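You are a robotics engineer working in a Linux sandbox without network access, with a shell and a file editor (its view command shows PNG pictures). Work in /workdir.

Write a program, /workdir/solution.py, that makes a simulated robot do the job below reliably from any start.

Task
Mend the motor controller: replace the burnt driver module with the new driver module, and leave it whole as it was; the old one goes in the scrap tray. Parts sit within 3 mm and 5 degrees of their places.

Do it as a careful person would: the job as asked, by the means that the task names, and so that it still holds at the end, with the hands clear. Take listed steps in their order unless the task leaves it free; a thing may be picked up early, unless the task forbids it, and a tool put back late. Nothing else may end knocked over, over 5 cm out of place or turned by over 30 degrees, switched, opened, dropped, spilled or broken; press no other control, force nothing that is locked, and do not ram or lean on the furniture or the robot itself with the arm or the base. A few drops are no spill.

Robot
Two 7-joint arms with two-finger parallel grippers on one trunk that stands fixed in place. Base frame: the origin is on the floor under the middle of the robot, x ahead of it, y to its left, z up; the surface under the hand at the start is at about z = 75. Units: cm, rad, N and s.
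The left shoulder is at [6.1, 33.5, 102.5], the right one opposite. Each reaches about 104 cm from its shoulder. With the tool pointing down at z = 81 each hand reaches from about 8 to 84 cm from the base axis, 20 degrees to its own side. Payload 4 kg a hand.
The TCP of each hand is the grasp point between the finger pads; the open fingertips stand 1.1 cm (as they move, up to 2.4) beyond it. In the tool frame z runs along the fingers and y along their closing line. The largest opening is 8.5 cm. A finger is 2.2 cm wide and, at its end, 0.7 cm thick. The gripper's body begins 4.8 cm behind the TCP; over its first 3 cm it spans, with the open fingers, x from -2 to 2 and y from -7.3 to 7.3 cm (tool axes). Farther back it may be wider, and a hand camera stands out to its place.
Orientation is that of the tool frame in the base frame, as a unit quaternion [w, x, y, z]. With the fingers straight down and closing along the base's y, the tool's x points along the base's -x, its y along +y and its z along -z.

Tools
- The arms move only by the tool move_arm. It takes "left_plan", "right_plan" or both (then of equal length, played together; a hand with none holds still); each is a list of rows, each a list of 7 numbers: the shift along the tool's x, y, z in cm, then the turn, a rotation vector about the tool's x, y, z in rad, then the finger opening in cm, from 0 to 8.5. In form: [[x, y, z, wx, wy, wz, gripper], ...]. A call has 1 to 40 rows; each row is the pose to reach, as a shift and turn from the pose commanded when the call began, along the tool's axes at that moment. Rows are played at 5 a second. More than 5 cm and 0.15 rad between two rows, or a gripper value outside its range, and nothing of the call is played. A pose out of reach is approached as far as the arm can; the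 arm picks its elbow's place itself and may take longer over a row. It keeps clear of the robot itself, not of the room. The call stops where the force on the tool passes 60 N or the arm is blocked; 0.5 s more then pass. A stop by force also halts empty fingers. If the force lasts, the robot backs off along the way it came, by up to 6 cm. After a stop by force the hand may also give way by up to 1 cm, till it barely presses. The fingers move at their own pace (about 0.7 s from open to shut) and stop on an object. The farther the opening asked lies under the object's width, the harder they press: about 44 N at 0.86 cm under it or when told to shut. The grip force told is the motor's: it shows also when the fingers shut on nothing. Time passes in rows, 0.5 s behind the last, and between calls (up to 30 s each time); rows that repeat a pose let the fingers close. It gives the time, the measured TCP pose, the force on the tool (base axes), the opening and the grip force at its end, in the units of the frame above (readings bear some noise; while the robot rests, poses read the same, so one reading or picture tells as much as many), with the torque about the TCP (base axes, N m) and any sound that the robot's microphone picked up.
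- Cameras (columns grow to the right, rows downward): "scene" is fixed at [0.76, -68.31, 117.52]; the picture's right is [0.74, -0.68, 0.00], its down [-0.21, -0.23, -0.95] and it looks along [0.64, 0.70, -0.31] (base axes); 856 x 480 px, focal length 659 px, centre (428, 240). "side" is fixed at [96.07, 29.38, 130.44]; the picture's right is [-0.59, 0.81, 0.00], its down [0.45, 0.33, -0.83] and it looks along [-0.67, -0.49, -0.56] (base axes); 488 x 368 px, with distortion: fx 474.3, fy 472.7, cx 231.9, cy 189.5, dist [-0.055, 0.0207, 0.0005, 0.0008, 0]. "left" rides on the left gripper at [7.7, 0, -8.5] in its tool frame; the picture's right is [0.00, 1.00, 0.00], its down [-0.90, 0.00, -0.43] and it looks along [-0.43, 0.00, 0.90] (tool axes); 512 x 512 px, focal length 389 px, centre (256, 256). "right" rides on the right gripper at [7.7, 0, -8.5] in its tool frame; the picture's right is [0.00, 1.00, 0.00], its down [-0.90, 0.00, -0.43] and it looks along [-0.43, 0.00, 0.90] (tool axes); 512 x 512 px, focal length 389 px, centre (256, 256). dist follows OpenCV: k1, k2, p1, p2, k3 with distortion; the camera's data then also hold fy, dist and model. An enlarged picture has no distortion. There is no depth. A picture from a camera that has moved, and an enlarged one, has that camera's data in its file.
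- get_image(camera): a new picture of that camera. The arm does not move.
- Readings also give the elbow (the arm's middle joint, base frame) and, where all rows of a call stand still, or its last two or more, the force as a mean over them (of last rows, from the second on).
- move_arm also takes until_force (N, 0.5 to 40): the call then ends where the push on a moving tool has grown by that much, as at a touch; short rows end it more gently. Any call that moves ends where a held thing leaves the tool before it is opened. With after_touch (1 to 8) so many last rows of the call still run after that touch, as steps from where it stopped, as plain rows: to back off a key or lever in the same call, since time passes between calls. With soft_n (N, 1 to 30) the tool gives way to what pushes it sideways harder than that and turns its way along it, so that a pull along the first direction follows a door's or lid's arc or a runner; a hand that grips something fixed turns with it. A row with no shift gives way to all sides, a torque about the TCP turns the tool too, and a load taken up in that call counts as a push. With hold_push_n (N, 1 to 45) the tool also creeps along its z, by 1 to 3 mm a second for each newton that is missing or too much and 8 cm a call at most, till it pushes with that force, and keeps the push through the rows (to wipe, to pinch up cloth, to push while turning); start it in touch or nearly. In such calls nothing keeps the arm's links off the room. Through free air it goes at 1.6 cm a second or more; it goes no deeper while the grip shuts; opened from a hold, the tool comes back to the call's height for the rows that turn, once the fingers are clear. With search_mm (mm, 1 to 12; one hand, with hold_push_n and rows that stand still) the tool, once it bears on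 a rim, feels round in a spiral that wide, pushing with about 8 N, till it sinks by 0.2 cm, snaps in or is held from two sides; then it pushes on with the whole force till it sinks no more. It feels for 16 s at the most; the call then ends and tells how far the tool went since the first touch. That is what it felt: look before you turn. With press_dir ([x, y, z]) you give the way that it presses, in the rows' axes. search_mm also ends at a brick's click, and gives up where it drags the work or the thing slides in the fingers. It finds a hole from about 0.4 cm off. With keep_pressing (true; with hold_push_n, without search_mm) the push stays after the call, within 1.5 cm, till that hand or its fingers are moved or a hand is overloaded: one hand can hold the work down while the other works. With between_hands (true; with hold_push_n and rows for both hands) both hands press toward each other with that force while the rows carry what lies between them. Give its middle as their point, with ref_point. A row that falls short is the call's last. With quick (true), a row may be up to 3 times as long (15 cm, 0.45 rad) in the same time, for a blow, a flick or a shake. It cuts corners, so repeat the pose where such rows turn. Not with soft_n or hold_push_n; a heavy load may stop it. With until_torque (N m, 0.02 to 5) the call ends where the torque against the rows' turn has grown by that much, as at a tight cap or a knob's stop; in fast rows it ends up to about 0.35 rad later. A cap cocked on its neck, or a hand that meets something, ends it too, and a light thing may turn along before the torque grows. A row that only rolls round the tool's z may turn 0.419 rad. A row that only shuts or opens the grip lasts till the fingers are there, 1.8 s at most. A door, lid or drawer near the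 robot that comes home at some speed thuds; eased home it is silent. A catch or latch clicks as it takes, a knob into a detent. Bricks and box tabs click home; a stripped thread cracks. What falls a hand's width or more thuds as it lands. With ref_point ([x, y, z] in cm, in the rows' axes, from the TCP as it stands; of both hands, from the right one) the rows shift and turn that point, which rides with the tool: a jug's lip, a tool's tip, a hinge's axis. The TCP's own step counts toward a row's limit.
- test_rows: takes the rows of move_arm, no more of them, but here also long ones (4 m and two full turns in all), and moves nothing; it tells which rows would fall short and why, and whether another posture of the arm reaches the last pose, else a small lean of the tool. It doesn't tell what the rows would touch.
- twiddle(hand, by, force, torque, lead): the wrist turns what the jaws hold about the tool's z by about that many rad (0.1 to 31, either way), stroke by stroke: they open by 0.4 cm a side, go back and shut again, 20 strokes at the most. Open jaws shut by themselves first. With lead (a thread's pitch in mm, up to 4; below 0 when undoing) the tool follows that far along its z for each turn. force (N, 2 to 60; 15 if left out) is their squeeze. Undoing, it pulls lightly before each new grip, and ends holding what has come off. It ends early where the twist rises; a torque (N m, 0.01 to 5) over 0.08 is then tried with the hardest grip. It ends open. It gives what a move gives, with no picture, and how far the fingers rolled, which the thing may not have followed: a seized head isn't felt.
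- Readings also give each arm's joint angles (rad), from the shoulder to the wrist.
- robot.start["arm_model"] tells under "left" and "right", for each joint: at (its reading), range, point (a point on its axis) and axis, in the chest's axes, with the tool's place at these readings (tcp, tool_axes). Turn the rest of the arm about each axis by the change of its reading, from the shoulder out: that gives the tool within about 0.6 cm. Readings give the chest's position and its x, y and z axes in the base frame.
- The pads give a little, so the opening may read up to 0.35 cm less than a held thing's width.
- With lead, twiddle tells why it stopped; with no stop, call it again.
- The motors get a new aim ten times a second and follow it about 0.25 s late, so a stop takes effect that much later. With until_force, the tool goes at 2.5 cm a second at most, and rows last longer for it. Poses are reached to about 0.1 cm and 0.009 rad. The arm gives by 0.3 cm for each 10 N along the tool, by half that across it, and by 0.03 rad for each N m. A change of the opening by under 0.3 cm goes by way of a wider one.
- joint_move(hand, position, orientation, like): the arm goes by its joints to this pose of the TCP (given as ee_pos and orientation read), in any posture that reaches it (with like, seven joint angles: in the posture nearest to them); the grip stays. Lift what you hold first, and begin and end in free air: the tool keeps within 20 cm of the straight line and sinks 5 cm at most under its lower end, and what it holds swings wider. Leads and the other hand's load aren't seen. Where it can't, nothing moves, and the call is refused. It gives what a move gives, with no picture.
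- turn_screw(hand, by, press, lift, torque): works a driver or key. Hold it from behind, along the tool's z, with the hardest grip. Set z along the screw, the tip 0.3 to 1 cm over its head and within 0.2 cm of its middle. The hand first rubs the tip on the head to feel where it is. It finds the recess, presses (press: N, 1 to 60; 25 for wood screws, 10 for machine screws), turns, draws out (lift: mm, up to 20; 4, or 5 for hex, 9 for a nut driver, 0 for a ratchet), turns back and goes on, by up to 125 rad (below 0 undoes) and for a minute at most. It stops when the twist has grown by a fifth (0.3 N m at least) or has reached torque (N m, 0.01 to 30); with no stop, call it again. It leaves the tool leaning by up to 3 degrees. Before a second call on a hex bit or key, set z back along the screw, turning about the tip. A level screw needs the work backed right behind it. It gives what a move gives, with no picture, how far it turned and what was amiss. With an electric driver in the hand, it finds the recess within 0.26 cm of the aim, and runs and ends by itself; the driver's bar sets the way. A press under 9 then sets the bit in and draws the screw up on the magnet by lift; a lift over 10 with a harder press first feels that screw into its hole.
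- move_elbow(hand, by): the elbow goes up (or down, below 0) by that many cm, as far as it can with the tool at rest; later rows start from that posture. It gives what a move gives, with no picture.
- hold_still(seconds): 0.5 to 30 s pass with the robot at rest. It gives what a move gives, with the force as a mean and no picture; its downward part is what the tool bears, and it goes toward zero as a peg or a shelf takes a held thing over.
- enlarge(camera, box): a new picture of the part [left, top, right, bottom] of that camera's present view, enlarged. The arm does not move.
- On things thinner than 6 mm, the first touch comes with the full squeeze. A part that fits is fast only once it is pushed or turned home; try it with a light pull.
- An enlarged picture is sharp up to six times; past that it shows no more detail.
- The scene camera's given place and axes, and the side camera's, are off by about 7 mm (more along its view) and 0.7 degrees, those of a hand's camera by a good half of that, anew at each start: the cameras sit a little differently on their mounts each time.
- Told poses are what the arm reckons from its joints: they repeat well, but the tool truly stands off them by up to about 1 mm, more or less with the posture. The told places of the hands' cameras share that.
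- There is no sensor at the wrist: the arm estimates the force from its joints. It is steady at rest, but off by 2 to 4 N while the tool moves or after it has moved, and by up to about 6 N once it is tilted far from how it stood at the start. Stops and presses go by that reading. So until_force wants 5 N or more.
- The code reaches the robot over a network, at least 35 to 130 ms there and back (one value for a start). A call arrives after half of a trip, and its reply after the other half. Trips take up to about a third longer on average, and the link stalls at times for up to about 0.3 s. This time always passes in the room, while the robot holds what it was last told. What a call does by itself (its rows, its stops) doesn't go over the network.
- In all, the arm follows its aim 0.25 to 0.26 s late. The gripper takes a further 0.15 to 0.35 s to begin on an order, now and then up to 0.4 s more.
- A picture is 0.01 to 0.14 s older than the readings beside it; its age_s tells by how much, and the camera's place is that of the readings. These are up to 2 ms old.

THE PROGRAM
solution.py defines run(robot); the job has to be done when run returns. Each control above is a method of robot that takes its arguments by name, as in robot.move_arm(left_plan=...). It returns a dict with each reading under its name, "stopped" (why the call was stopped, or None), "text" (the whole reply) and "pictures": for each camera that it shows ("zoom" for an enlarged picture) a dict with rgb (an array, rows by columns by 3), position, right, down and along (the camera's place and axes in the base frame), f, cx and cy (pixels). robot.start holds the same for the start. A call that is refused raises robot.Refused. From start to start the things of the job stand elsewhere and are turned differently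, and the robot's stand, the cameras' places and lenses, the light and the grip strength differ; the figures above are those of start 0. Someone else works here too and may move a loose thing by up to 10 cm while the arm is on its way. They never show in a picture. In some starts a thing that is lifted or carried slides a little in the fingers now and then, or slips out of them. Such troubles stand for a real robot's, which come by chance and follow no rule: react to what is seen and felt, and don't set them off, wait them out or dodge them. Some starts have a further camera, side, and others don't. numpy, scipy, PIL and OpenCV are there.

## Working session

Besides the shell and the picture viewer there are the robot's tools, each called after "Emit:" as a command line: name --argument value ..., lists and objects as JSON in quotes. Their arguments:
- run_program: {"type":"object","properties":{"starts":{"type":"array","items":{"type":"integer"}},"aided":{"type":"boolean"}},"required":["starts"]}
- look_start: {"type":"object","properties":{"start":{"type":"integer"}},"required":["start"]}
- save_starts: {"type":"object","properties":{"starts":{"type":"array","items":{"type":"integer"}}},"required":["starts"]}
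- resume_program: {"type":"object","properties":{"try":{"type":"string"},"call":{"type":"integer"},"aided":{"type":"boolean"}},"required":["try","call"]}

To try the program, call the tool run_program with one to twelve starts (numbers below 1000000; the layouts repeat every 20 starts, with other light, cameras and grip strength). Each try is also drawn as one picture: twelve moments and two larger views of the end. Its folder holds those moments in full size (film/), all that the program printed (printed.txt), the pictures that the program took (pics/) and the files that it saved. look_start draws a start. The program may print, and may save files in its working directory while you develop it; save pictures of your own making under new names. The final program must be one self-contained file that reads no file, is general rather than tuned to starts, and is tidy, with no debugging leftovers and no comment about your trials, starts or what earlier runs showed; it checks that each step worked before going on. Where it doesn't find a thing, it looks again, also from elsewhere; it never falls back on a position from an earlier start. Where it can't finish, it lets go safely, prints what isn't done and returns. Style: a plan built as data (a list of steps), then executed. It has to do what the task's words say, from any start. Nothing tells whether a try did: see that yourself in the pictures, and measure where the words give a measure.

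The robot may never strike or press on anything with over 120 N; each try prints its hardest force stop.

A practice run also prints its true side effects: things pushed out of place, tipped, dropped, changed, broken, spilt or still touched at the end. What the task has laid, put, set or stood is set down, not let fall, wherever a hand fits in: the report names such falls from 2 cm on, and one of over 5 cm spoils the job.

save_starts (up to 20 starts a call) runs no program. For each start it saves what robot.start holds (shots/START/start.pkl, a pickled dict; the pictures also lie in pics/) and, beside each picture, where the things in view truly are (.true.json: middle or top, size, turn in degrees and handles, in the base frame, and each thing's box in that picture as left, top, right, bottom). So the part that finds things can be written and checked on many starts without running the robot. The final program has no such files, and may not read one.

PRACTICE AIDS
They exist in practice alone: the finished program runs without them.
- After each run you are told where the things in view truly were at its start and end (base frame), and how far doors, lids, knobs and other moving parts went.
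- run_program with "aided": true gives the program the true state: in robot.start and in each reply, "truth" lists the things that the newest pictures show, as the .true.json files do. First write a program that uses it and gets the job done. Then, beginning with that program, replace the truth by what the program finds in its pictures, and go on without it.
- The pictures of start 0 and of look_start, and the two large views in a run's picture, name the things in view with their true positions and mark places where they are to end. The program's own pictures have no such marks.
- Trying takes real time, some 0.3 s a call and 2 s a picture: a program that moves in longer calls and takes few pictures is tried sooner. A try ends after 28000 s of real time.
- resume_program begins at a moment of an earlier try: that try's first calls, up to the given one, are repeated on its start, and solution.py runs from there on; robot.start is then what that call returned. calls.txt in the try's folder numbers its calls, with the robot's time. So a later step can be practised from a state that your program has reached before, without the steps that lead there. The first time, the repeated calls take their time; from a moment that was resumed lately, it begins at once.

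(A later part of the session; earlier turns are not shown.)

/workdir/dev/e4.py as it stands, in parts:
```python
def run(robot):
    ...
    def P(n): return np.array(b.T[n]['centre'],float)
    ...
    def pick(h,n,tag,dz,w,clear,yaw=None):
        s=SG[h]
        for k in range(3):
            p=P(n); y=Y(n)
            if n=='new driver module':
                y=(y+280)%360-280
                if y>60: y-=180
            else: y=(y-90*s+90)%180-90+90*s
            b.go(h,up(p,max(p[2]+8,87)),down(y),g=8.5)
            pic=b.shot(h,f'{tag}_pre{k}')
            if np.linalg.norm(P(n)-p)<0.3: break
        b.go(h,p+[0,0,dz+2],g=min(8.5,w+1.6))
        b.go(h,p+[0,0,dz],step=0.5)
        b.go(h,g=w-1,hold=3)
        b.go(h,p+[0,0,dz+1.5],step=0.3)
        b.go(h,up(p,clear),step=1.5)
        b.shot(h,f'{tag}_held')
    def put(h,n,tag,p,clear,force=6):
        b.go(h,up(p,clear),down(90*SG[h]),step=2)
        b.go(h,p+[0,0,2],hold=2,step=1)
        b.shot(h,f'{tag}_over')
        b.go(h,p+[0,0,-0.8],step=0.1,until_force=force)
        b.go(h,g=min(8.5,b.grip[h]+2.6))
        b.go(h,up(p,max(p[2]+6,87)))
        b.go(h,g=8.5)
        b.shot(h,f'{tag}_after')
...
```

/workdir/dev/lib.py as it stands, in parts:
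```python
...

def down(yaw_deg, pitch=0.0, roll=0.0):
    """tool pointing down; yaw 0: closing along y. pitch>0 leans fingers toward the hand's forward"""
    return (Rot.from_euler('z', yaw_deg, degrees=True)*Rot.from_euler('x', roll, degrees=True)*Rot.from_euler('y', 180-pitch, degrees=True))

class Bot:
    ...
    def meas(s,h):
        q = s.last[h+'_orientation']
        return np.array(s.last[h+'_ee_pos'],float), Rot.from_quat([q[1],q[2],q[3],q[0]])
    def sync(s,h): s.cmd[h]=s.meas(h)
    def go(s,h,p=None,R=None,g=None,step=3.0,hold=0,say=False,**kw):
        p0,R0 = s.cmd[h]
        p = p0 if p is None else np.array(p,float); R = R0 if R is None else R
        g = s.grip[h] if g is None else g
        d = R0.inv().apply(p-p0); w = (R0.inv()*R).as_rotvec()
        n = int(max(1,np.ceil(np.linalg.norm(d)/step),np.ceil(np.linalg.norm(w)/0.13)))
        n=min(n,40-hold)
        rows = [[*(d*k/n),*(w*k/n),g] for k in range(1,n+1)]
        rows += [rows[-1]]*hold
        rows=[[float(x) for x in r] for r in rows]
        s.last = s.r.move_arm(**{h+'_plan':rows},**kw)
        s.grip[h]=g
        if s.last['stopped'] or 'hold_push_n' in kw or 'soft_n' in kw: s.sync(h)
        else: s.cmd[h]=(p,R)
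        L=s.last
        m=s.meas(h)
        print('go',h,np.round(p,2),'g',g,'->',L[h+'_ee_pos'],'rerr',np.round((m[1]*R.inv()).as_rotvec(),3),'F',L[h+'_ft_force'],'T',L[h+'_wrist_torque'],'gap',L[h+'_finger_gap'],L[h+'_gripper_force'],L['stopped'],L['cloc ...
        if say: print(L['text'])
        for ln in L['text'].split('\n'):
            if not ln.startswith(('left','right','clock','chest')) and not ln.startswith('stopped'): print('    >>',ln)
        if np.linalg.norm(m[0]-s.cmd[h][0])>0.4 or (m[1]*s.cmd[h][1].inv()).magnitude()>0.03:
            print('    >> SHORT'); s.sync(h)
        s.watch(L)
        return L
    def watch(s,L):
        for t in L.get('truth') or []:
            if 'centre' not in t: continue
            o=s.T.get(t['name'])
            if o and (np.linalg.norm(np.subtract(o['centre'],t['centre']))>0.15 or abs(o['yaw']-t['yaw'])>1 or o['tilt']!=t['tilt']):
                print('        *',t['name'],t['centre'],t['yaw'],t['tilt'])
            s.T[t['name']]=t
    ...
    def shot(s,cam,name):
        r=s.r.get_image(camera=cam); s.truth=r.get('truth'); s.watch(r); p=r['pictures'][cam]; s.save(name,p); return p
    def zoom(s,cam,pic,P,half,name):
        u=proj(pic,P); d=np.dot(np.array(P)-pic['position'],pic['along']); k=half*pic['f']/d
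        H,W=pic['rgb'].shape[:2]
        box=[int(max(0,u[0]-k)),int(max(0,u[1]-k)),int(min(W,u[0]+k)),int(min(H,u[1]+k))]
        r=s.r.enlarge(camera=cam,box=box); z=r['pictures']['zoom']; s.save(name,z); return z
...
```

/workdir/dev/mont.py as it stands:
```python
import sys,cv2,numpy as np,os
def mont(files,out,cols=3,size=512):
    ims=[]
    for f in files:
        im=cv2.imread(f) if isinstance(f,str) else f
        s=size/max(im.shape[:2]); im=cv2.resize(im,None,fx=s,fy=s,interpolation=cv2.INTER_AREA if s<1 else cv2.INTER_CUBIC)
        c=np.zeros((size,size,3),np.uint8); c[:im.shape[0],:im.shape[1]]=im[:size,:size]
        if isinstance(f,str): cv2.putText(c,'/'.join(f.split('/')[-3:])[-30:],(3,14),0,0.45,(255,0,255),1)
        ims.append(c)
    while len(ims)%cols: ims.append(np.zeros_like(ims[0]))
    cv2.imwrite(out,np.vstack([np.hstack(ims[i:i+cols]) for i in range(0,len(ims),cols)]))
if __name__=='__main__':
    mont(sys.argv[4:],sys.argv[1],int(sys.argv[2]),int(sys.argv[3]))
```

Emit:
run_program --starts '[1,2,3,4,5,6]' --aided true

```text
start 1: the program ran to its end; ended at 204 s after 125 calls; force stops 0; side effects: none; picture: runs/006_start1/film.png
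truly, at the start (base frame, cm): heat sink middle [51.5, -1.5, 79.7], turned -90.0 degrees; new driver module middle [59.4, -13.6, 75.9], turned -51.0 degrees; clear guard middle [51.5, -1.5, 79.1], turned -90.0 degrees; burnt driver module middle [51.5, -1.5, 77.8], turned -90.0 degrees; scrap top [49.4, 17.7, 75.4], turned -82.0 degrees; module pad middle [52.0, -15.0, 75.3], turned -90.0 degrees; motor controller middle [51.5, -1.5, 77.5], turned -90.0 degrees; scrap tray middle [49.4, 17.7, 76.0], turned -82.0 degrees; controller board middle [72.0, -30.0, 75.8], turned -83.0 degrees; cross screwdriver middle [74.0, -11.5, 76.5], turned -175.0 degrees; magnifying glass middle [72.0, 20.0, 75.9], turned -160.0 degrees; solder wire dispenser middle [63.5, -42.8, 75.8], turned 2.0 degrees; antistatic brush middle [82.2, -19.0, 75.6], turned -172.0 degrees; sensor board middle [72.0, -43.0, 75.6], turned -96.0 degrees; debug plug middle [66.0, 47.0, 76.2], turned -90.0 degrees; black needle probe middle [65.9, 53.6, 78.3], turned -90.0 degrees
truly, at the end (base frame, cm): heat sink middle [51.3, -1.5, 79.9], turned -90.0 degrees; new driver module middle [51.3, -1.5, 78.0], turned -90.0 degrees; clear guard middle [51.4, -1.5, 79.1], turned -90.0 degrees; burnt driver module middle [49.4, 17.7, 76.3], turned -90.0 degrees; scrap top [49.4, 17.7, 75.4], turned -82.0 degrees; scrap tray middle [49.4, 17.7, 76.0], turned -82.0 degrees; solder wire dispenser middle [63.5, -42.8, 75.8], turned 2.0 degrees; black needle probe middle [65.9, 53.6, 78.3], turned -90.0 degrees; debug plug middle [66.0, 47.0, 76.2], turned -90.0 degrees; module pad middle [52.0, -15.0, 75.3], turned -90.0 degrees; yellow needle probe middle [65.9, 57.2, 78.3], turned -90.0 degrees; red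 needle probe middle [65.9, 60.8, 78.3], turned -90.0 degrees; green needle probe middle [70.1, 53.6, 78.3], turned -90.0 degrees; yellow needle probe middle [70.1, 57.2, 78.3], turned -90.0 degrees; white needle probe middle [65.9, 64.4, 78.3], turned -90.0 degrees
36, -11.45, 80.51] rerr [ 0.     0.003 -0.   ] F [-1.1, -1.6, 1.7] T [0.25, -0.27, 0.03] gap 7.21 0.1 None 176.8
go right [ 37.5 -11.5  78.6] g 7.199999999999999 -> [37.37, -11.49, 78.55] rerr [ 0.     0.003 -0.   ] F [-0.3, -0.6, 1.3] T [0.23, -0.1, 0.14] gap 7.21 0.1 None 178.2
go right [ 37.5 -11.5  78.6] g 4.6 -> [37.39, -11.49, 78.58] rerr [ 0.     0.003 -0.   ] F [-0.3, -1.0, 1.1] T [0.22, -0.12, 0.25] gap 5.59 25.1 None 180.0
go right [ 37.5 -11.5  80.1] g 4.6 -> [37.44, -11.44, 80.09] rerr [ 0.  0. -0.] F [-1.1, -0.9, -1.1] T [0.13, -0.28, 0.02] gap 5.59 25.0 None 181.6
        * clear guard [37.4, -11.5, 78.8] -90.0 0
go right [ 37.5 -11.5  86. ] g 4.6 -> [37.39, -11.46, 85.99] rerr [ 0.  0. -0.] F [0.0, -0.1, -0.9] T [0.01, -0.06, 0.02] gap 5.59 24.8 None 183.1
        * clear guard [37.4, -11.5, 84.7] -90.0 0
go right [51.4 -1.5 86. ] g 4.6 -> [51.31, -1.45, 85.96] rerr [ 0.     0.003 -0.   ] F [-1.6, -0.9, 0.3] T [0.08, -0.36, -0.01] gap 5.59 25.0 None 185.7
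        * clear guard [51.3, -1.5, 84.6] -90.0 0
go right [51.4 -1.5 82.5] g 4.6 -> [51.28, -1.51, 82.49] rerr [ 0.  0. -0.] F [-0.3, -0.7, 0.6] T [0.16, -0.26, 0.06] gap 5.59 25.4 None 187.5
        * clear guard [51.3, -1.6, 81.2] -90.0 0
go right [51.4 -1.5 79.7] g 4.6 -> [51.38, -1.43, 80.47] rerr [ 0.003  0.    -0.   ] F [-0.2, -1.3, 0.6] T [0.39, -0.09, 0.16] gap 5.59 25.3 stopped in row 28 (right hand): the force on the tool changed by as much as was asked; the commanded pose now lies on the row's line, as far along as the tool got 194.0
    >> heard: snap
        * heat sink [51.3, -1.5, 79.9] -90.0 5
        * new driver module [51.3, -1.5, 78.0] -90.0 5
        * clear guard [51.4, -1.5, 79.1] -90.0 0
go right [51.38 -1.43 80.47] g 7.199999999999999 -> [51.3, -1.5, 80.48] rerr [0. 0. 0.] F [-0.5, -0.5, 1.0] T [0.15, -0.15, 0.11] gap 7.21 0.1 None 195.3
go right [51.4 -1.5 87. ] g 7.199999999999999 -> [51.37, -1.58, 86.94] rerr [0. 0. 0.] F [-0.4, -0.6, 0.2] T [0.07, -0.11, 0.0] gap 7.21 0.0 None 196.5
go right [51.4 -1.5 87. ] g 8.5 -> [51.37, -1.55, 86.96] rerr [0. 0. 0.] F [-0.7, -0.7, 0.5] T [0.03, -0.07, 0.0] gap 8.52 0.1 None 197.7
go right [51.4 -1.5 97. ] g 8.5 -> [51.35, -1.56, 96.89] rerr [0. 0. 0.] F [-0.8, -1.1, -0.1] T [0.21, -0.21, 0.14] gap 8.52 0.1 None 200.1
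go right [ 38. -40. 105.] g 8.5 -> [37.84, -40.02, 104.92] rerr [-0.    -0.004 -0.   ] F [-0.9, -0.7, 0.5] T [0.04, -0.17, 0.23] gap 8.52 0.1 None 204.2
        * yellow needle probe [70.1, 57.2, 78.3] -90.0 0

start 2: the program crashed; ended at 80 s after 49 calls; force stops 0; side effects: mc sink is still touched; picture: runs/006_start2/film.png
truly, at the start (base frame, cm): heat sink middle [61.5, 3.5, 79.7], turned -90.0 degrees; new driver module middle [55.8, -20.7, 75.9], turned 154.0 degrees; clear guard middle [61.5, 3.5, 79.1], turned -90.0 degrees; burnt driver module middle [61.5, 3.5, 77.8], turned -90.0 degrees; scrap top [61.8, 21.0, 75.4], turned -105.0 degrees; scrap tray middle [61.8, 21.0, 76.0], turned -105.0 degrees; module pad middle [62.0, -10.0, 75.3], turned -90.0 degrees; motor controller middle [61.5, 3.5, 77.5], turned -90.0 degrees
truly, at the end (base frame, cm): heat sink middle [68.6, -21.5, 78.1], turned -90.0 degrees; new driver module middle [55.8, -20.7, 75.9], turned 154.0 degrees; clear guard middle [47.5, -6.5, 77.2], turned -90.0 degrees; burnt driver module middle [61.5, 3.5, 77.8], turned -90.0 degrees; scrap top [61.8, 21.0, 75.4], turned -105.0 degrees; module pad middle [62.0, -10.0, 75.3], turned -90.0 degrees; controller board middle [82.0, -25.0, 75.8], turned -83.0 degrees; solder wire dispenser middle [73.5, -37.8, 75.8], turned 2.0 degrees; sensor board middle [82.0, -38.0, 75.6], turned -96.0 degrees; cross screwdriver middle [84.0, -6.5, 76.5], turned -175.0 degrees; antistatic brush middle [92.2, -14.0, 75.6], turned -172.0 degrees; motor controller middle [61.5, 3.5, 77.5], turned -90.0 degrees; extractor rotor middle [97.8, -37.0, 81.5], turned to 0.0 degrees (shut 0.0, open 360.0); fume extractor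 middle [98.5, -37.0, 82.4], turned -90.0 degrees; glass dish middle [104.0, -20.0, 76.6], turned 180.0 degrees; scrap tray middle [61.8, 21.0, 76.0], turned -105.0 degrees
truly, parts that move: extractor rotor turns from 0 (shut) to 360 (open) degrees: 0 at the start, 0 to 0 on the way, 0 at the end
-0.05, 0.26, 0.06] gap 7.2 0.1 None 64.2
go right [47.5 -6.5 87. ] g 8.5 -> [47.46, -6.54, 87.0] rerr [0. 0. 0.] F [1.7, 0.0, 1.4] T [0.0, 0.18, 0.05] gap 8.48 0.2 None 65.5
go right [61.5  3.5 87.7] g 8.5 -> [61.42, 3.62, 87.7] rerr [-0.001 -0.001 -0.001] F [1.6, 0.4, 0.8] T [0.01, 0.04, 0.2] gap 8.52 0.1 None 67.4
go right [61.5  3.5 83.3] g 4.800000000000001 -> [61.44, 3.48, 83.28] rerr [-0.004 -0.001 -0.001] F [2.5, -0.2, 1.5] T [0.1, 0.34, 0.2] gap 4.8 0.0 None 68.5
go right [61.5  3.5 81.3] g 4.800000000000001 -> [61.43, 3.53, 81.31] rerr [-0.001 -0.001 -0.001] F [2.4, 1.7, 0.0] T [-0.16, 0.31, 0.25] gap 4.8 0.1 None 69.9
go right [61.5  3.5 81.3] g 2.2 -> [61.43, 3.53, 81.33] rerr [-0.001 -0.004 -0.001] F [2.3, 0.7, 1.9] T [-0.04, 0.27, 0.19] gap 3.2 33.0 None 71.7
go right [61.5  3.5 82.8] g 2.2 -> [61.44, 3.57, 82.78] rerr [-0.001 -0.001 -0.001] F [2.8, 1.2, -0.6] T [-0.2, 0.27, 0.26] gap 3.2 33.3 None 73.3
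        * heat sink [61.5, 3.5, 81.2] -90.0 0
go right [61.5  3.5 84.5] g 2.2 -> [61.45, 3.54, 84.52] rerr [-0.001 -0.001 -0.   ] F [2.1, -0.2, -0.9] T [0.02, 0.41, 0.04] gap 3.2 32.7 None 74.3
        * heat sink [61.5, 3.5, 82.9] -90.0 0
go right [ 68.5 -21.5  84.5] g 2.2 -> [68.48, -21.37, 84.49] rerr [ 0.    -0.003 -0.   ] F [0.5, 0.7, 1.2] T [-0.15, -0.02, 0.08] gap 3.2 32.4 None 77.6
        * heat sink [68.5, -21.5, 82.9] -90.0 0
go right [ 68.5 -21.5  79.6] g 2.2 -> [68.55, -21.43, 79.69] rerr [-0.001 -0.001 -0.001] F [1.3, -0.3, 0.8] T [0.21, 0.09, 0.28] gap 3.2 33.1 None 79.6
        * heat sink [68.6, -21.5, 78.1] -90.0 0
Traceback (most recent call last):
  File "solution.py", line 129, in run
    pick('right','heat sink','s1',1.6,3.2,84.5); put('right','heat sink','s1',up(S,77.6),84.5)
                                                 ~~~^^^^^^^^^^^^^^^^^^^^^^^^^^^^^^^^^^^^^^^^^^
  File "solution.py", line 107, in put
    b.go(h,p+[0,0,2],hold=2,step=1)
    ~~~~^^^^^^^^^^^^^^^^^^^^^^^^^^^
  File "solution.py", line 42, in go
    s.watch(L)
    ~~~~~~~^^^
  File "solution.py", line 48, in watch
    if o and (np.linalg.norm(np.subtract(o['centre'],t['centre']))>0.15 or abs(o['yaw']-t['yaw'])>1 or o['tilt']!=t['tilt']):
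                                                                               ~^^^^^^^
KeyError: 'yaw'

start 3: the program crashed; ended at 70 s after 49 calls; force stops 0; side effects: mc sink is still touched; picture: runs/006_start3/film.png
truly, at the start (base frame, cm): heat sink middle [56.5, 8.5, 79.7], turned -90.0 degrees; new driver module middle [43.9, 2.3, 75.9], turned -1.0 degrees; clear guard middle [56.5, 8.5, 79.1], turned -90.0 degrees; burnt driver module middle [56.5, 8.5, 77.8], turned -90.0 degrees; scrap top [54.6, 22.9, 75.4], turned -80.0 degrees; module pad middle [57.0, -5.0, 75.3], turned -90.0 degrees; scrap tray middle [54.6, 22.9, 76.0], turned -80.0 degrees; solder wire dispenser middle [68.5, -32.8, 75.8], turned 2.0 degrees; motor controller middle [56.5, 8.5, 77.5], turned -90.0 degrees; magnifying glass middle [77.0, 30.0, 75.9], turned -160.0 degrees; controller board middle [77.0, -20.0, 75.8], turned -83.0 degrees; black needle probe middle [70.9, 63.6, 78.3], turned -90.0 degrees; sensor board middle [77.0, -33.0, 75.6], turned -96.0 degrees; knurled nut middle [77.0, 57.0, 75.7], turned -90.0 degrees; cross screwdriver middle [79.0, -1.5, 76.5], turned -175.0 degrees; antistatic brush middle [87.2, -9.0, 75.6], turned -172.0 degrees
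truly, at the end (base frame, cm): heat sink middle [63.5, -16.5, 78.0], turned -90.0 degrees; new driver module middle [43.9, 2.3, 75.9], turned -1.0 degrees; clear guard middle [44.6, -10.6, 77.2], turned -90.0 degrees; burnt driver module middle [56.5, 8.5, 77.8], turned -90.0 degrees; scrap top [54.6, 22.9, 75.4], turned -80.0 degrees; module pad middle [57.0, -5.0, 75.3], turned -90.0 degrees; controller board middle [77.0, -20.0, 75.8], turned -83.0 degrees; solder wire dispenser middle [68.5, -32.8, 75.8], turned 2.0 degrees; sensor board middle [77.0, -33.0, 75.6], turned -96.0 degrees; cross screwdriver middle [79.0, -1.5, 76.5], turned -175.0 degrees; antistatic brush middle [87.2, -9.0, 75.6], turned -172.0 degrees; motor controller middle [56.5, 8.5, 77.5], turned -90.0 degrees; extractor rotor middle [92.8, -32.0, 81.5], turned to 0.0 degrees (shut 0.0, open 360.0); fume extractor middle [93.5, -32.0, 82.4], turned -90.0 degrees; scrap tray middle [54.6, 22.9, 76.0], turned -80.0 degrees; soldering iron stand middle [90.5, -44.0, 77.9], turned 180.0 degrees
truly, parts that move: extractor rotor turns from 0 (shut) to 360 (open) degrees: 0 at the start, 0 to 0 on the way, 0 at the end
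54.2
go right [ 44.5 -10.5  87. ] g 8.5 -> [44.49, -10.57, 87.06] rerr [ 0.001 -0.001  0.003] F [0.1, 0.4, -0.4] T [0.06, 0.05, -0.36] gap 8.48 0.0 None 55.4
go right [56.5  8.5 87.7] g 8.5 -> [56.51, 8.47, 87.77] rerr [ 0.001  0.001 -0.   ] F [-1.1, -1.4, -0.2] T [0.19, -0.1, -0.12] gap 8.48 0.0 None 58.0
go right [56.5  8.5 83.3] g 4.800000000000001 -> [56.55, 8.48, 83.35] rerr [ 0.001  0.004 -0.   ] F [-0.9, 0.1, 0.7] T [0.04, -0.09, -0.14] gap 4.8 0.0 None 59.0
go right [56.5  8.5 81.3] g 4.800000000000001 -> [56.53, 8.45, 81.32] rerr [ 0.001  0.004 -0.   ] F [0.3, -0.5, 0.6] T [0.07, 0.23, -0.21] gap 4.8 0.0 None 60.4
go right [56.5  8.5 81.3] g 2.2 -> [56.52, 8.45, 81.33] rerr [ 0.001  0.004 -0.   ] F [0.3, -0.7, 1.2] T [0.02, 0.38, -0.24] gap 3.2 39.7 None 62.3
go right [56.5  8.5 82.8] g 2.2 -> [56.54, 8.46, 82.86] rerr [ 0.001  0.004 -0.   ] F [0.6, 0.0, 0.3] T [-0.08, 0.21, -0.32] gap 3.2 39.1 None 63.9
        * heat sink [56.5, 8.5, 81.2] -90.0 0
go right [56.5  8.5 84.5] g 2.2 -> [56.57, 8.46, 84.6] rerr [ 0.001  0.004 -0.   ] F [-1.0, -0.7, -1.0] T [-0.02, 0.05, -0.28] gap 3.2 39.1 None 64.9
        * heat sink [56.6, 8.5, 83.0] -90.0 0
go right [ 63.5 -16.5  84.5] g 2.2 -> [63.47, -16.52, 84.48] rerr [0.003 0.003 0.003] F [-1.1, -0.1, -0.9] T [0.06, -0.13, -0.28] gap 3.2 38.7 None 68.1
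        * heat sink [63.5, -16.5, 82.9] -90.0 0
go right [ 63.5 -16.5  79.6] g 2.2 -> [63.45, -16.5, 79.61] rerr [ 0.001  0.004 -0.   ] F [0.3, -0.8, -0.5] T [0.15, 0.02, -0.16] gap 3.2 38.8 None 70.0
        * heat sink [63.5, -16.5, 78.0] -90.0 0
Traceback (most recent call last):
  File "solution.py", line 129, in run
    pick('right','heat sink','s1',1.6,3.2,84.5); put('right','heat sink','s1',up(S,77.6),84.5)
                                                 ~~~^^^^^^^^^^^^^^^^^^^^^^^^^^^^^^^^^^^^^^^^^^
  File "solution.py", line 107, in put
    b.go(h,p+[0,0,2],hold=2,step=1)
    ~~~~^^^^^^^^^^^^^^^^^^^^^^^^^^^
  File "solution.py", line 42, in go
    s.watch(L)
    ~~~~~~~^^^
  File "solution.py", line 48, in watch
    if o and (np.linalg.norm(np.subtract(o['centre'],t['centre']))>0.15 or abs(o['yaw']-t['yaw'])>1 or o['tilt']!=t['tilt']):
                                                                               ~^^^^^^^
KeyError: 'yaw'

start 4: the program crashed; ended at 76 s after 49 calls; force stops 0; side effects: mc sink is still touched; picture: runs/006_start4/film.png
truly, at the start (base frame, cm): heat sink middle [46.5, -1.5, 79.7], turned -90.0 degrees; new driver module middle [33.2, -8.5, 75.9], turned 121.0 degrees; clear guard middle [46.5, -1.5, 79.1], turned -90.0 degrees; burnt driver module middle [46.5, -1.5, 77.8], turned -90.0 degrees; scrap top [38.1, 13.9, 75.4], turned -116.0 degrees; scrap tray middle [38.1, 13.9, 76.0], turned -116.0 degrees; magnifying glass middle [67.0, 20.0, 75.9], turned -160.0 degrees; module pad middle [47.0, -15.0, 75.3], turned -90.0 degrees; motor controller middle [46.5, -1.5, 77.5], turned -90.0 degrees; debug plug middle [61.0, 47.0, 76.2], turned -90.0 degrees; knurled nut middle [67.0, 47.0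, 75.7], turned -90.0 degrees; cross screwdriver middle [69.0, -11.5, 76.5], turned -175.0 degrees; controller board middle [67.0, -30.0, 75.8], turned -83.0 degrees; probe holder middle [63.0, 59.0, 76.9], turned -90.0 degrees; nest screw middle [72.0, 53.6, 76.2], turned -90.0 degrees
truly, at the end (base frame, cm): heat sink middle [53.5, -26.5, 78.0], turned -90.0 degrees; new driver module middle [33.2, -8.5, 75.9], turned 121.0 degrees; clear guard middle [34.5, -20.5, 77.2], turned -90.0 degrees; burnt driver module middle [46.5, -1.5, 77.8], turned -90.0 degrees; scrap top [38.1, 13.9, 75.4], turned -116.0 degrees; module pad middle [47.0, -15.0, 75.3], turned -90.0 degrees; controller board middle [67.0, -30.0, 75.8], turned -83.0 degrees; solder wire dispenser middle [58.5, -42.8, 75.8], turned 2.0 degrees; sensor board middle [67.0, -43.0, 75.6], turned -96.0 degrees; cross screwdriver middle [69.0, -11.5, 76.5], turned -175.0 degrees; antistatic brush middle [77.2, -19.0, 75.6], turned -172.0 degrees; motor controller middle [46.5, -1.5, 77.5], turned -90.0 degrees; extractor rotor middle [82.8, -42.0, 81.5], turned to 0.0 degrees (shut 0.0, open 360.0); fume extractor middle [83.5, -42.0, 82.4], turned -90.0 degrees; glass dish middle [89.0, -25.0, 76.6], turned 180.0 degrees; soldering iron stand middle [80.5, -54.0, 77.9], turned 180.0 degrees
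truly, parts that move: extractor rotor turns from 0 (shut) to 360 (open) degrees: 0 at the start, 0 to 0 on the way, 0 at the end
ne 60.1
go right [ 34.5 -20.5  87. ] g 8.5 -> [34.46, -20.52, 86.99] rerr [0. 0. 0.] F [-1.3, -1.0, 0.7] T [0.21, -0.17, -0.06] gap 8.48 0.1 None 61.2
go right [46.5 -1.5 87.7] g 8.5 -> [46.47, -1.47, 87.66] rerr [-0.001  0.001 -0.001] F [-0.4, 2.0, 0.7] T [-0.23, -0.16, 0.07] gap 8.48 0.0 None 63.4
go right [46.5 -1.5 83.3] g 4.800000000000001 -> [46.41, -1.48, 83.23] rerr [-0.001  0.001 -0.001] F [-0.7, 1.5, 1.5] T [-0.18, -0.19, 0.19] gap 4.81 0.1 None 64.6
go right [46.5 -1.5 81.3] g 4.800000000000001 -> [46.48, -1.45, 81.34] rerr [ 0.    -0.    -0.001] F [-1.5, 1.1, 1.5] T [-0.1, -0.25, 0.02] gap 4.81 0.0 None 65.9
go right [46.5 -1.5 81.3] g 2.2 -> [46.48, -1.45, 81.34] rerr [ 0.    -0.    -0.001] F [-0.7, 0.7, 1.7] T [0.06, -0.05, 0.03] gap 3.2 39.4 None 67.8
go right [46.5 -1.5 82.8] g 2.2 -> [46.45, -1.52, 82.87] rerr [ 0.    -0.    -0.001] F [0.3, -0.1, -0.7] T [0.01, 0.11, -0.02] gap 3.2 39.2 None 69.4
        * heat sink [46.5, -1.6, 81.3] -90.0 0
go right [46.5 -1.5 84.5] g 2.2 -> [46.44, -1.52, 84.48] rerr [ 0.001  0.001 -0.003] F [-1.1, 0.5, -1.9] T [-0.01, -0.15, -0.05] gap 3.2 38.8 None 70.3
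        * heat sink [46.4, -1.6, 82.8] -90.0 0
go right [ 53.5 -26.5  84.5] g 2.2 -> [53.53, -26.42, 84.49] rerr [ 0.001  0.001 -0.003] F [0.0, 0.4, -0.3] T [0.1, 0.01, 0.01] gap 3.2 39.2 None 73.5
        * heat sink [53.5, -26.5, 82.9] -90.0 0
go right [ 53.5 -26.5  79.6] g 2.2 -> [53.48, -26.46, 79.61] rerr [ 0.    -0.    -0.003] F [0.3, 0.6, 0.3] T [0.01, 0.07, 0.06] gap 3.2 39.4 None 75.5
        * heat sink [53.5, -26.5, 78.0] -90.0 0
Traceback (most recent call last):
  File "solution.py", line 129, in run
    pick('right','heat sink','s1',1.6,3.2,84.5); put('right','heat sink','s1',up(S,77.6),84.5)
                                                 ~~~^^^^^^^^^^^^^^^^^^^^^^^^^^^^^^^^^^^^^^^^^^
  File "solution.py", line 107, in put
    b.go(h,p+[0,0,2],hold=2,step=1)
    ~~~~^^^^^^^^^^^^^^^^^^^^^^^^^^^
  File "solution.py", line 42, in go
    s.watch(L)
    ~~~~~~~^^^
  File "solution.py", line 48, in watch
    if o and (np.linalg.norm(np.subtract(o['centre'],t['centre']))>0.15 or abs(o['yaw']-t['yaw'])>1 or o['tilt']!=t['tilt']):
                                                                               ~^^^^^^^
KeyError: 'yaw'

start 5: the program crashed; ended at 78 s after 49 calls; force stops 0; side effects: mc sink is still touched; picture: runs/006_start5/film.png
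truly, at the start (base frame, cm): heat sink middle [51.5, -1.5, 79.7], turned -90.0 degrees; new driver module middle [40.6, -9.8, 75.9], turned -106.0 degrees; clear guard middle [51.5, -1.5, 79.1], turned -90.0 degrees; burnt driver module middle [51.5, -1.5, 77.8], turned -90.0 degrees; scrap top [46.3, 14.3, 75.4], turned -115.0 degrees; module pad middle [52.0, -15.0, 75.3], turned -90.0 degrees; scrap tray middle [46.3, 14.3, 76.0], turned -115.0 degrees; magnifying glass middle [72.0, 20.0, 75.9], turned -160.0 degrees; motor controller middle [51.5, -1.5, 77.5], turned -90.0 degrees; controller board middle [72.0, -30.0, 75.8], turned -83.0 degrees; solder wire dispenser middle [63.5, -42.8, 75.8], turned 2.0 degrees; cross screwdriver middle [74.0, -11.5, 76.5], turned -175.0 degrees; debug plug middle [66.0, 47.0, 76.2], turned -90.0 degrees; sensor board middle [72.0, -43.0, 75.6], turned -96.0 degrees; antistatic brush middle [82.2, -19.0, 75.6], turned -172.0 degrees; knurled nut middle [72.0, 47.0, 75.7], turned -90.0 degrees
truly, at the end (base frame, cm): heat sink middle [58.5, -26.5, 77.9], turned -90.0 degrees; new driver module middle [40.6, -9.8, 75.9], turned -106.0 degrees; clear guard middle [40.6, -22.5, 77.2], turned -90.0 degrees; burnt driver module middle [51.5, -1.5, 77.8], turned -90.0 degrees; scrap top [46.3, 14.3, 75.4], turned -115.0 degrees; module pad middle [52.0, -15.0, 75.3], turned -90.0 degrees; controller board middle [72.0, -30.0, 75.8], turned -83.0 degrees; solder wire dispenser middle [63.5, -42.8, 75.8], turned 2.0 degrees; sensor board middle [72.0, -43.0, 75.6], turned -96.0 degrees; cross screwdriver middle [74.0, -11.5, 76.5], turned -175.0 degrees; antistatic brush middle [82.2, -19.0, 75.6], turned -172.0 degrees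; motor controller middle [51.5, -1.5, 77.5], turned -90.0 degrees; extractor rotor middle [87.8, -42.0, 81.5], turned to 0.0 degrees (shut 0.0, open 360.0); fume extractor switch middle [85.3, -46.3, 88.3], turned to -12.0 degrees (shut -12.0, open 12.0); fume extractor middle [88.5, -42.0, 82.4], turned -90.0 degrees; glass dish middle [94.0, -25.0, 76.6], turned 180.0 degrees
truly, parts that move: extractor rotor turns from 0 (shut) to 360 (open) degrees: 0 at the start, 0 to 0 on the way, 0 at the end; fume extractor switch turns from -12 (shut) to 12 (open) degrees: -12 at the start, -12 to -12 on the way, -12 at the end
None 61.5
go right [ 40.5 -22.5  87. ] g 8.5 -> [40.44, -22.53, 86.96] rerr [0. 0. 0.] F [-0.6, 0.7, 0.4] T [0.03, 0.0, 0.04] gap 8.47 0.0 None 62.8
go right [51.5 -1.5 87.7] g 8.5 -> [51.45, -1.46, 87.67] rerr [-0.001  0.001 -0.001] F [-1.6, -0.8, 1.5] T [0.07, -0.11, 0.07] gap 8.47 0.0 None 65.1
go right [51.5 -1.5 83.3] g 4.800000000000001 -> [51.38, -1.46, 83.38] rerr [ 0.004 -0.001 -0.001] F [-0.9, 0.8, 0.7] T [0.07, 0.02, 0.01] gap 4.79 0.0 None 66.8
go right [51.5 -1.5 81.3] g 4.800000000000001 -> [51.44, -1.46, 81.39] rerr [ 0.004 -0.001 -0.001] F [-0.5, -0.1, 2.0] T [0.14, 0.14, 0.12] gap 4.79 0.0 None 68.2
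go right [51.5 -1.5 81.3] g 2.2 -> [51.45, -1.47, 81.39] rerr [ 0.004 -0.001 -0.001] F [-0.9, -0.2, 1.4] T [0.15, 0.0, 0.13] gap 3.18 37.3 None 70.0
go right [51.5 -1.5 82.8] g 2.2 -> [51.38, -1.48, 82.83] rerr [ 0.004 -0.001 -0.001] F [-1.7, 0.8, -2.1] T [-0.1, -0.08, -0.01] gap 3.18 36.8 None 71.6
        * heat sink [51.4, -1.6, 81.1] -90.0 0
go right [51.5 -1.5 84.5] g 2.2 -> [51.41, -1.48, 84.61] rerr [ 0.004 -0.001 -0.001] F [-0.7, -0.2, -1.9] T [0.21, 0.2, 0.02] gap 3.18 36.2 None 72.6
        * heat sink [51.4, -1.6, 82.9] -90.0 0
go right [ 58.5 -26.5  84.5] g 2.2 -> [58.5, -26.47, 84.44] rerr [ 0.008 -0.    -0.003] F [-1.1, 2.0, 0.0] T [-0.33, 0.37, 0.23] gap 3.18 37.0 None 75.9
        * heat sink [58.5, -26.6, 82.8] -90.0 0
go right [ 58.5 -26.5  79.6] g 2.2 -> [58.46, -26.42, 79.55] rerr [ 0.006  0.    -0.001] F [0.1, 0.5, 1.2] T [-0.01, 0.41, 0.07] gap 3.18 37.0 None 78.0
        * heat sink [58.5, -26.5, 77.9] -90.0 0
Traceback (most recent call last):
  File "solution.py", line 129, in run
    pick('right','heat sink','s1',1.6,3.2,84.5); put('right','heat sink','s1',up(S,77.6),84.5)
                                                 ~~~^^^^^^^^^^^^^^^^^^^^^^^^^^^^^^^^^^^^^^^^^^
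  File "solution.py", line 107, in put
    b.go(h,p+[0,0,2],hold=2,step=1)
    ~~~~^^^^^^^^^^^^^^^^^^^^^^^^^^^
  File "solution.py", line 42, in go
    s.watch(L)
    ~~~~~~~^^^
  File "solution.py", line 48, in watch
    if o and (np.linalg.norm(np.subtract(o['centre'],t['centre']))>0.15 or abs(o['yaw']-t['yaw'])>1 or o['tilt']!=t['tilt']):
                                                                               ~^^^^^^^
KeyError: 'yaw'

start 6: the program ran to its end; ended at 194 s after 125 calls; force stops 0; side effects: none; picture: runs/006_start6/film.png
truly, at the start (base frame, cm): heat sink middle [56.5, -1.5, 79.7], turned -90.0 degrees; new driver module middle [45.0, -13.4, 76.3], turned -58.0 degrees; clear guard middle [56.5, -1.5, 79.1], turned -90.0 degrees; burnt driver module middle [56.5, -1.5, 77.8], turned -90.0 degrees; scrap top [53.1, 15.6, 75.4], turned -85.0 degrees; scrap tray middle [53.1, 15.6, 76.0], turned -85.0 degrees; motor controller middle [56.5, -1.5, 77.5], turned -90.0 degrees; module pad middle [45.2, -10.3, 75.3], turned -93.0 degrees; magnifying glass middle [77.0, 20.0, 75.9], turned -160.0 degrees; solder wire dispenser middle [68.5, -42.8, 75.8], turned 2.0 degrees; debug plug middle [71.0, 47.0, 76.2], turned -90.0 degrees; controller board middle [77.0, -30.0, 75.8], turned -83.0 degrees
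truly, at the end (base frame, cm): heat sink middle [56.5, -1.6, 80.0], turned -90.0 degrees; new driver module middle [56.5, -1.5, 78.1], turned -90.0 degrees; clear guard middle [56.5, -1.5, 79.3], turned -90.0 degrees; burnt driver module middle [53.2, 15.6, 76.3], turned -90.0 degrees; scrap top [53.1, 15.6, 75.4], turned -85.0 degrees; scrap tray middle [53.1, 15.6, 76.0], turned -85.0 degrees; module pad middle [45.2, -10.3, 75.3], turned -93.0 degrees; solder wire dispenser middle [68.5, -42.8, 75.8], turned 2.0 degrees; black needle probe middle [70.9, 53.6, 78.3], turned -90.0 degrees; debug plug middle [71.0, 47.0, 76.2], turned -90.0 degrees
T [0.1, -0.14, 0.02] gap 7.25 0.0 None 168.7
go right [ 63.6 -18.5  78.6] g 7.199999999999999 -> [63.58, -18.5, 78.58] rerr [ 0.003  0.    -0.003] F [0.6, 0.1, 0.1] T [-0.1, -0.05, 0.27] gap 7.25 0.1 None 170.1
go right [ 63.6 -18.5  78.6] g 4.6 -> [63.58, -18.49, 78.59] rerr [ 0.003  0.    -0.003] F [0.7, 0.0, 0.4] T [-0.17, -0.05, 0.22] gap 5.59 19.3 None 172.1
go right [ 63.6 -18.5  80.1] g 4.6 -> [63.66, -18.54, 80.1] rerr [ 0.001 -0.001 -0.001] F [-0.3, 0.8, -1.5] T [-0.19, -0.1, 0.46] gap 5.59 18.8 None 173.6
        * clear guard [63.7, -18.5, 78.7] -90.0 0
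go right [ 63.6 -18.5  86. ] g 4.6 -> [63.55, -18.51, 85.95] rerr [ 0.003  0.    -0.001] F [1.1, -0.5, -2.9] T [0.0, -0.03, 0.18] gap 5.59 19.3 None 174.9
        * clear guard [63.6, -18.5, 84.6] -90.0 0
go right [56.5 -1.5 86. ] g 4.6 -> [56.59, -1.53, 86.02] rerr [ 0.    -0.    -0.003] F [1.2, -1.4, -1.2] T [0.13, -0.05, 0.03] gap 5.59 19.4 None 177.6
        * clear guard [56.6, -1.5, 84.7] -90.0 0
go right [56.5 -1.5 82.5] g 4.6 -> [56.5, -1.5, 82.5] rerr [ 0.001 -0.001 -0.003] F [2.6, 0.6, -1.0] T [-0.24, 0.2, 0.18] gap 5.59 19.2 None 179.3
        * clear guard [56.5, -1.5, 81.2] -90.0 0
go right [56.5 -1.5 79.7] g 4.6 -> [56.49, -1.49, 80.62] rerr [ 0.003  0.    -0.   ] F [2.2, -1.1, 1.0] T [0.06, 0.17, 0.24] gap 5.59 19.1 stopped in row 27 (right hand): the force on the tool changed by as much as was asked; the commanded pose now lies on the row's line, as far along as the tool got 185.4
        * heat sink [56.5, -1.6, 80.0] -90.0 5
        * new driver module [56.5, -1.5, 78.1] -90.0 6
        * clear guard [56.5, -1.5, 79.3] -90.0 0
go right [56.49 -1.49 80.62] g 7.199999999999999 -> [56.48, -1.49, 80.61] rerr [0. 0. 0.] F [3.0, -0.5, -0.3] T [-0.02, 0.22, 0.25] gap 7.25 0.0 None 186.5
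        * heat sink [56.5, -1.6, 80.0] -90.0 6
        * clear guard [56.5, -1.5, 79.3] -90.0 1
go right [56.5 -1.5 87. ] g 7.199999999999999 -> [56.53, -1.47, 86.98] rerr [ 0.003 -0.003 -0.001] F [0.3, -1.5, -0.9] T [0.28, -0.33, 0.13] gap 7.22 0.1 None 187.7
go right [56.5 -1.5 87. ] g 8.5 -> [56.54, -1.47, 86.98] rerr [ 0.003 -0.003 -0.001] F [1.1, -0.9, -0.4] T [0.21, -0.22, 0.1] gap 8.51 0.0 None 188.8
go right [56.5 -1.5 97. ] g 8.5 -> [56.54, -1.51, 97.0] rerr [ 0.003 -0.003 -0.   ] F [1.1, -0.5, -1.0] T [-0.17, -0.08, 0.06] gap 8.51 0.1 None 190.4
go right [ 38. -40. 105.] g 8.5 -> [38.0, -39.98, 105.1] rerr [-0.003 -0.001  0.002] F [0.7, -1.5, 0.0] T [0.22, -0.05, 0.05] gap 8.51 0.2 None 193.9
```

```bash
cd /workdir; cat > dev/short.sh <<'E'
#!/bin/bash
sed -E 's/stopped in row.*got/FORCE/; s/rerr \[[^]]*\] //; s/ T \[[^]]*\]//; s/([0-9]\.[0-9]{2})[0-9]+/\1/g; s/go (right|left) //; s/None//' "$@"
E
chmod +x dev/short.sh; for s in 1 6; do echo == $s; grep -n ">>" runs/006_start$s/printed.txt; done; dev/short.sh runs/006_start1/printed.txt | sed -n '98,145p'
```

```text
== 1
25:    >> heard: pop
63:    >> heard: pop
147:    >> heard: snap
== 6
19:    >> heard: pop
56:    >> heard: pop
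100:    >> SHORT
104:    >> SHORT
[ 59.4 -13.6  77.9] g 4.6 -> [59.53, -13.84, 77.79] F [-1.0, -1.0, 1.1] gap 4.64 0.1  130.5
[ 59.4 -13.6  77.9] g 2.0 -> [59.53, -13.85, 77.82] F [-0.7, -0.4, 0.9] gap 2.99 24.6  132.3
[ 59.4 -13.6  79.4] g 2.0 -> [59.49, -13.86, 79.36] F [-0.2, -0.7, -0.5] gap 2.99 24.3  133.9
        * new driver module [59.2, -13.7, 77.4] -51.0 0
[ 59.4 -13.6  84.5] g 2.0 -> [59.51, -13.81, 84.49] F [0.2, 0.7, -1.1] gap 2.99 24.0  135.4
        * new driver module [59.3, -13.6, 82.6] -51.0 0
[51.4 -1.5 84.5] g 2.0 -> [51.52, -1.63, 84.44] F [-0.8, -1.6, -0.1] gap 2.99 24.5  137.8
        * new driver module [51.5, -1.4, 82.5] -90.0 0
        * yellow needle probe [65.9, 57.2, 78.3] -90.0 0
[51.4 -1.5 81.8] g 2.0 -> [51.54, -1.66, 81.71] F [-1.1, -0.7, 2.1] gap 2.99 24.5  139.4
        * new driver module [51.6, -1.4, 79.8] -90.0 0
[51.4 -1.5 79. ] g 2.0 -> [51.64, -1.63, 80.25] F [-2.3, -0.7, 1.9] gap 2.99 23.6 FORCE 145.8
        * new driver module [51.7, -1.4, 78.3] -91.0 1
[51.64 -1.63 80.25] g 4.6 -> [51.57, -1.67, 80.25] F [-1.1, -0.4, 0.3] gap 4.61 0.1  147.0
        * new driver module [51.3, -1.5, 78.0] -91.0 10
[51.4 -1.5 87. ] g 4.6 -> [51.37, -1.54, 86.94] F [0.2, -1.0, -0.2] gap 4.61 0.1  148.4
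[51.4 -1.5 87. ] g 8.5 -> [51.37, -1.53, 86.94] F [0.1, -1.1, -0.2] gap 8.48 0.0  149.8
[ 43.6 -25.5  87. ] g 8.5 -> [43.64, -25.53, 87.07] F [-0.6, 1.2, 1.1] gap 8.48 0.0  152.4
[ 43.6 -25.5  79.6] g 4.80 -> [43.57, -25.58, 79.7] F [-0.8, -0.3, 0.2] gap 4.79 0.0  153.9
[ 43.6 -25.5  77.6] g 4.80 -> [43.58, -25.6, 77.71] F [-0.8, -1.7, 0.8] gap 4.79 0.0  155.3
[ 43.6 -25.5  77.6] g 2.2 -> [43.58, -25.61, 77.74] F [-0.7, -1.7, 1.2] gap 3.2 25.7  157.2
[ 43.6 -25.5  79.1] g 2.2 -> [43.71, -25.58, 79.26] F [-1.0, -0.7, -1.5] gap 3.2 24.8  158.8
        * heat sink [43.7, -25.5, 77.6] -90.0 0
[ 43.6 -25.5  84.5] g 2.2 -> [43.68, -25.59, 84.58] F [-0.1, -0.2, 0.0] gap 3.2 24.9  160.4
        * heat sink [43.7, -25.5, 82.9] -89.0 0
[51.4 -1.5 84.5] g 2.2 -> [51.39, -1.52, 84.43] F [-1.0, 0.1, -0.4] gap 3.2 25.5  163.8
        * heat sink [51.4, -1.5, 82.7] -89.0 0
[51.4 -1.5 83.3] g 2.2 -> [51.38, -1.5, 83.22] F [-0.2, -0.6, 1.0] gap 3.2 25.0  165.2
        * heat sink [51.4, -1.4, 81.5] -89.0 0
[51.4 -1.5 80.5] g 2.2 -> [51.42, -1.55, 81.82] F [-1.6, -1.3, 1.9] gap 3.2 25.0 FORCE 169.7
        * heat sink [51.4, -1.5, 80.1] -89.0 0
        * new driver module [51.3, -1.5, 78.0] -90.0 8
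[51.42 -1.55 81.82] g 4.80 -> [51.42, -1.55, 81.82] F [-1.4, -0.8, 1.4] gap 4.79 0.1  170.9
        * heat sink [51.3, -1.5, 79.9] -90.0 8
[51.4 -1.5 87.3] g 4.80 -> [51.29, -1.49, 87.29] F [-2.3, -1.3, -0.5] gap 4.79 0.1  172.0
[51.4 -1.5 87.3] g 8.5 -> [51.34, -1.47, 87.24] F [-2.0, -2.0, 0.1] gap 8.52 0.1  173.4
[ 37.5 -11.5  87. ] g 8.5 -> [37.31, -11.45, 86.97] F [0.6, -1.2, 0.6] gap 8.52 0.1  175.3
[ 37.5 -11.5  80.6] g 7.19 -> [37.36, -11.45, 80.51] F [-1.1, -1.6, 1.7] gap 7.21 0.1  176.8
[ 37.5 -11.5  78.6] g 7.19 -> [37.37, -11.49, 78.55] F [-0.3, -0.6, 1.3] gap 7.21 0.1  178.2
[ 37.5 -11.5  78.6] g 4.6 -> [37.39, -11.49, 78.58] F [-0.3, -1.0, 1.1] gap 5.59 25.1  180.0
[ 37.5 -11.5  80.1] g 4.6 -> [37.44, -11.44, 80.09] F [-1.1, -0.9, -1.1] gap 5.59 25.0  181.6
        * clear guard [37.4, -11.5, 78.8] -90.0 0
[ 37.5 -11.5  86. ] g 4.6 -> [37.39, -11.46, 85.99] F [0.0, -0.1, -0.9] gap 5.59 24.8  183.1
        * clear guard [37.4, -11.5, 84.7] -90.0 0
[51.4 -1.5 86. ] g 4.6 -> [51.31, -1.45, 85.96] F [-1.6, -0.9, 0.3] gap 5.59 25.0  185.7
        * clear guard [51.3, -1.5, 84.6] -90.0 0
[51.4 -1.5 82.5] g 4.6 -> [51.28, -1.51, 82.49] F [-0.3, -0.7, 0.6] gap 5.59 25.4  187.5
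        * clear guard [51.3, -1.6, 81.2] -90.0 0
```

```bash
cd /workdir; python3 - <<'E'
s=open('dev/lib.py').read()
s=s.replace("if 'centre' not in t: continue","if 'centre' not in t or 'yaw' not in t or 'probe' in t['name']: continue")
s=s.replace("def down(","_LOG=open('log.txt','a') if __name__!='lib' else None\ndef print(*a):\n    _LOG.write(' '.join(str(x) for x in a)+'\\n'); _LOG.flush()\n\ndef down(",1)
s=s.replace("""        if s.last['stopped'] or 'hold_push_n' in kw or 'soft_n' in kw: s.sync(h)
""","""        if 'hold_push_n' in kw or 'soft_n' in kw: s.sync(h)
        elif s.last['stopped']:
            f=np.dot(s.meas(h)[0]-p0,p-p0)/max(1e-6,np.dot(p-p0,p-p0)); s.cmd[h]=(p0+f*(p-p0),R0*Rot.from_rotvec(w*f))
""")
s=s.replace("""    def watch(s,L):""","""    def fine(s,h,p,R=None):
        for k in range(3):
            m=s.meas(h); e=np.array(p)-m[0]
            if np.linalg.norm(e)<0.04: break
            s.go(h,s.cmd[h][0]+e,hold=2)
    def watch(s,L):""")
open('dev/lib.py','w').write(s)
s=open('dev/e4.py').read()
s=s.replace("""            pic=b.shot(h,f'{tag}_pre{k}')
""","""            pic=b.shot(h,f'{tag}_pre{k}'); b.zoom(h,pic,p,w*1.3,f'{tag}_prez{k}')
""")
s=s.replace("""        b.go(h,p+[0,0,dz],step=0.5)
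""","""        b.go(h,p+[0,0,dz],step=0.5); b.fine(h,p+[0,0,dz])
""")
s=s.replace("""        b.go(h,p+[0,0,-0.8],step=0.1,until_force=force)
""","""        if tag in('n','s2','g2'):
            e=P('motor controller')-P(n); e[2]=0
            if np.linalg.norm(e)<1.5: b.fine(h,b.meas(h)[0]+e)
        b.go(h,b.cmd[h][0]+[0,0,-2.8],step=0.1,until_force=force)
""")
open('dev/e4.py','w').write(s)
E
cat dev/lib.py dev/e4.py > solution.py
cat > dev/pm.py <<'E'
import sys,pickle,cv2
sys.path.insert(0,'/workdir/dev')
from mont import mont
ims=[]
for f in sys.argv[4:]:
    im=pickle.load(open(f,'rb'))['rgb'][:,:,::-1].copy()
    cv2.putText(im,f[-34:-4],(3,16),0,0.55,(255,0,255),1); ims.append(im)
mont(ims,sys.argv[1],int(sys.argv[2]),int(sys.argv[3]))
E
```

```text
(no output)
```

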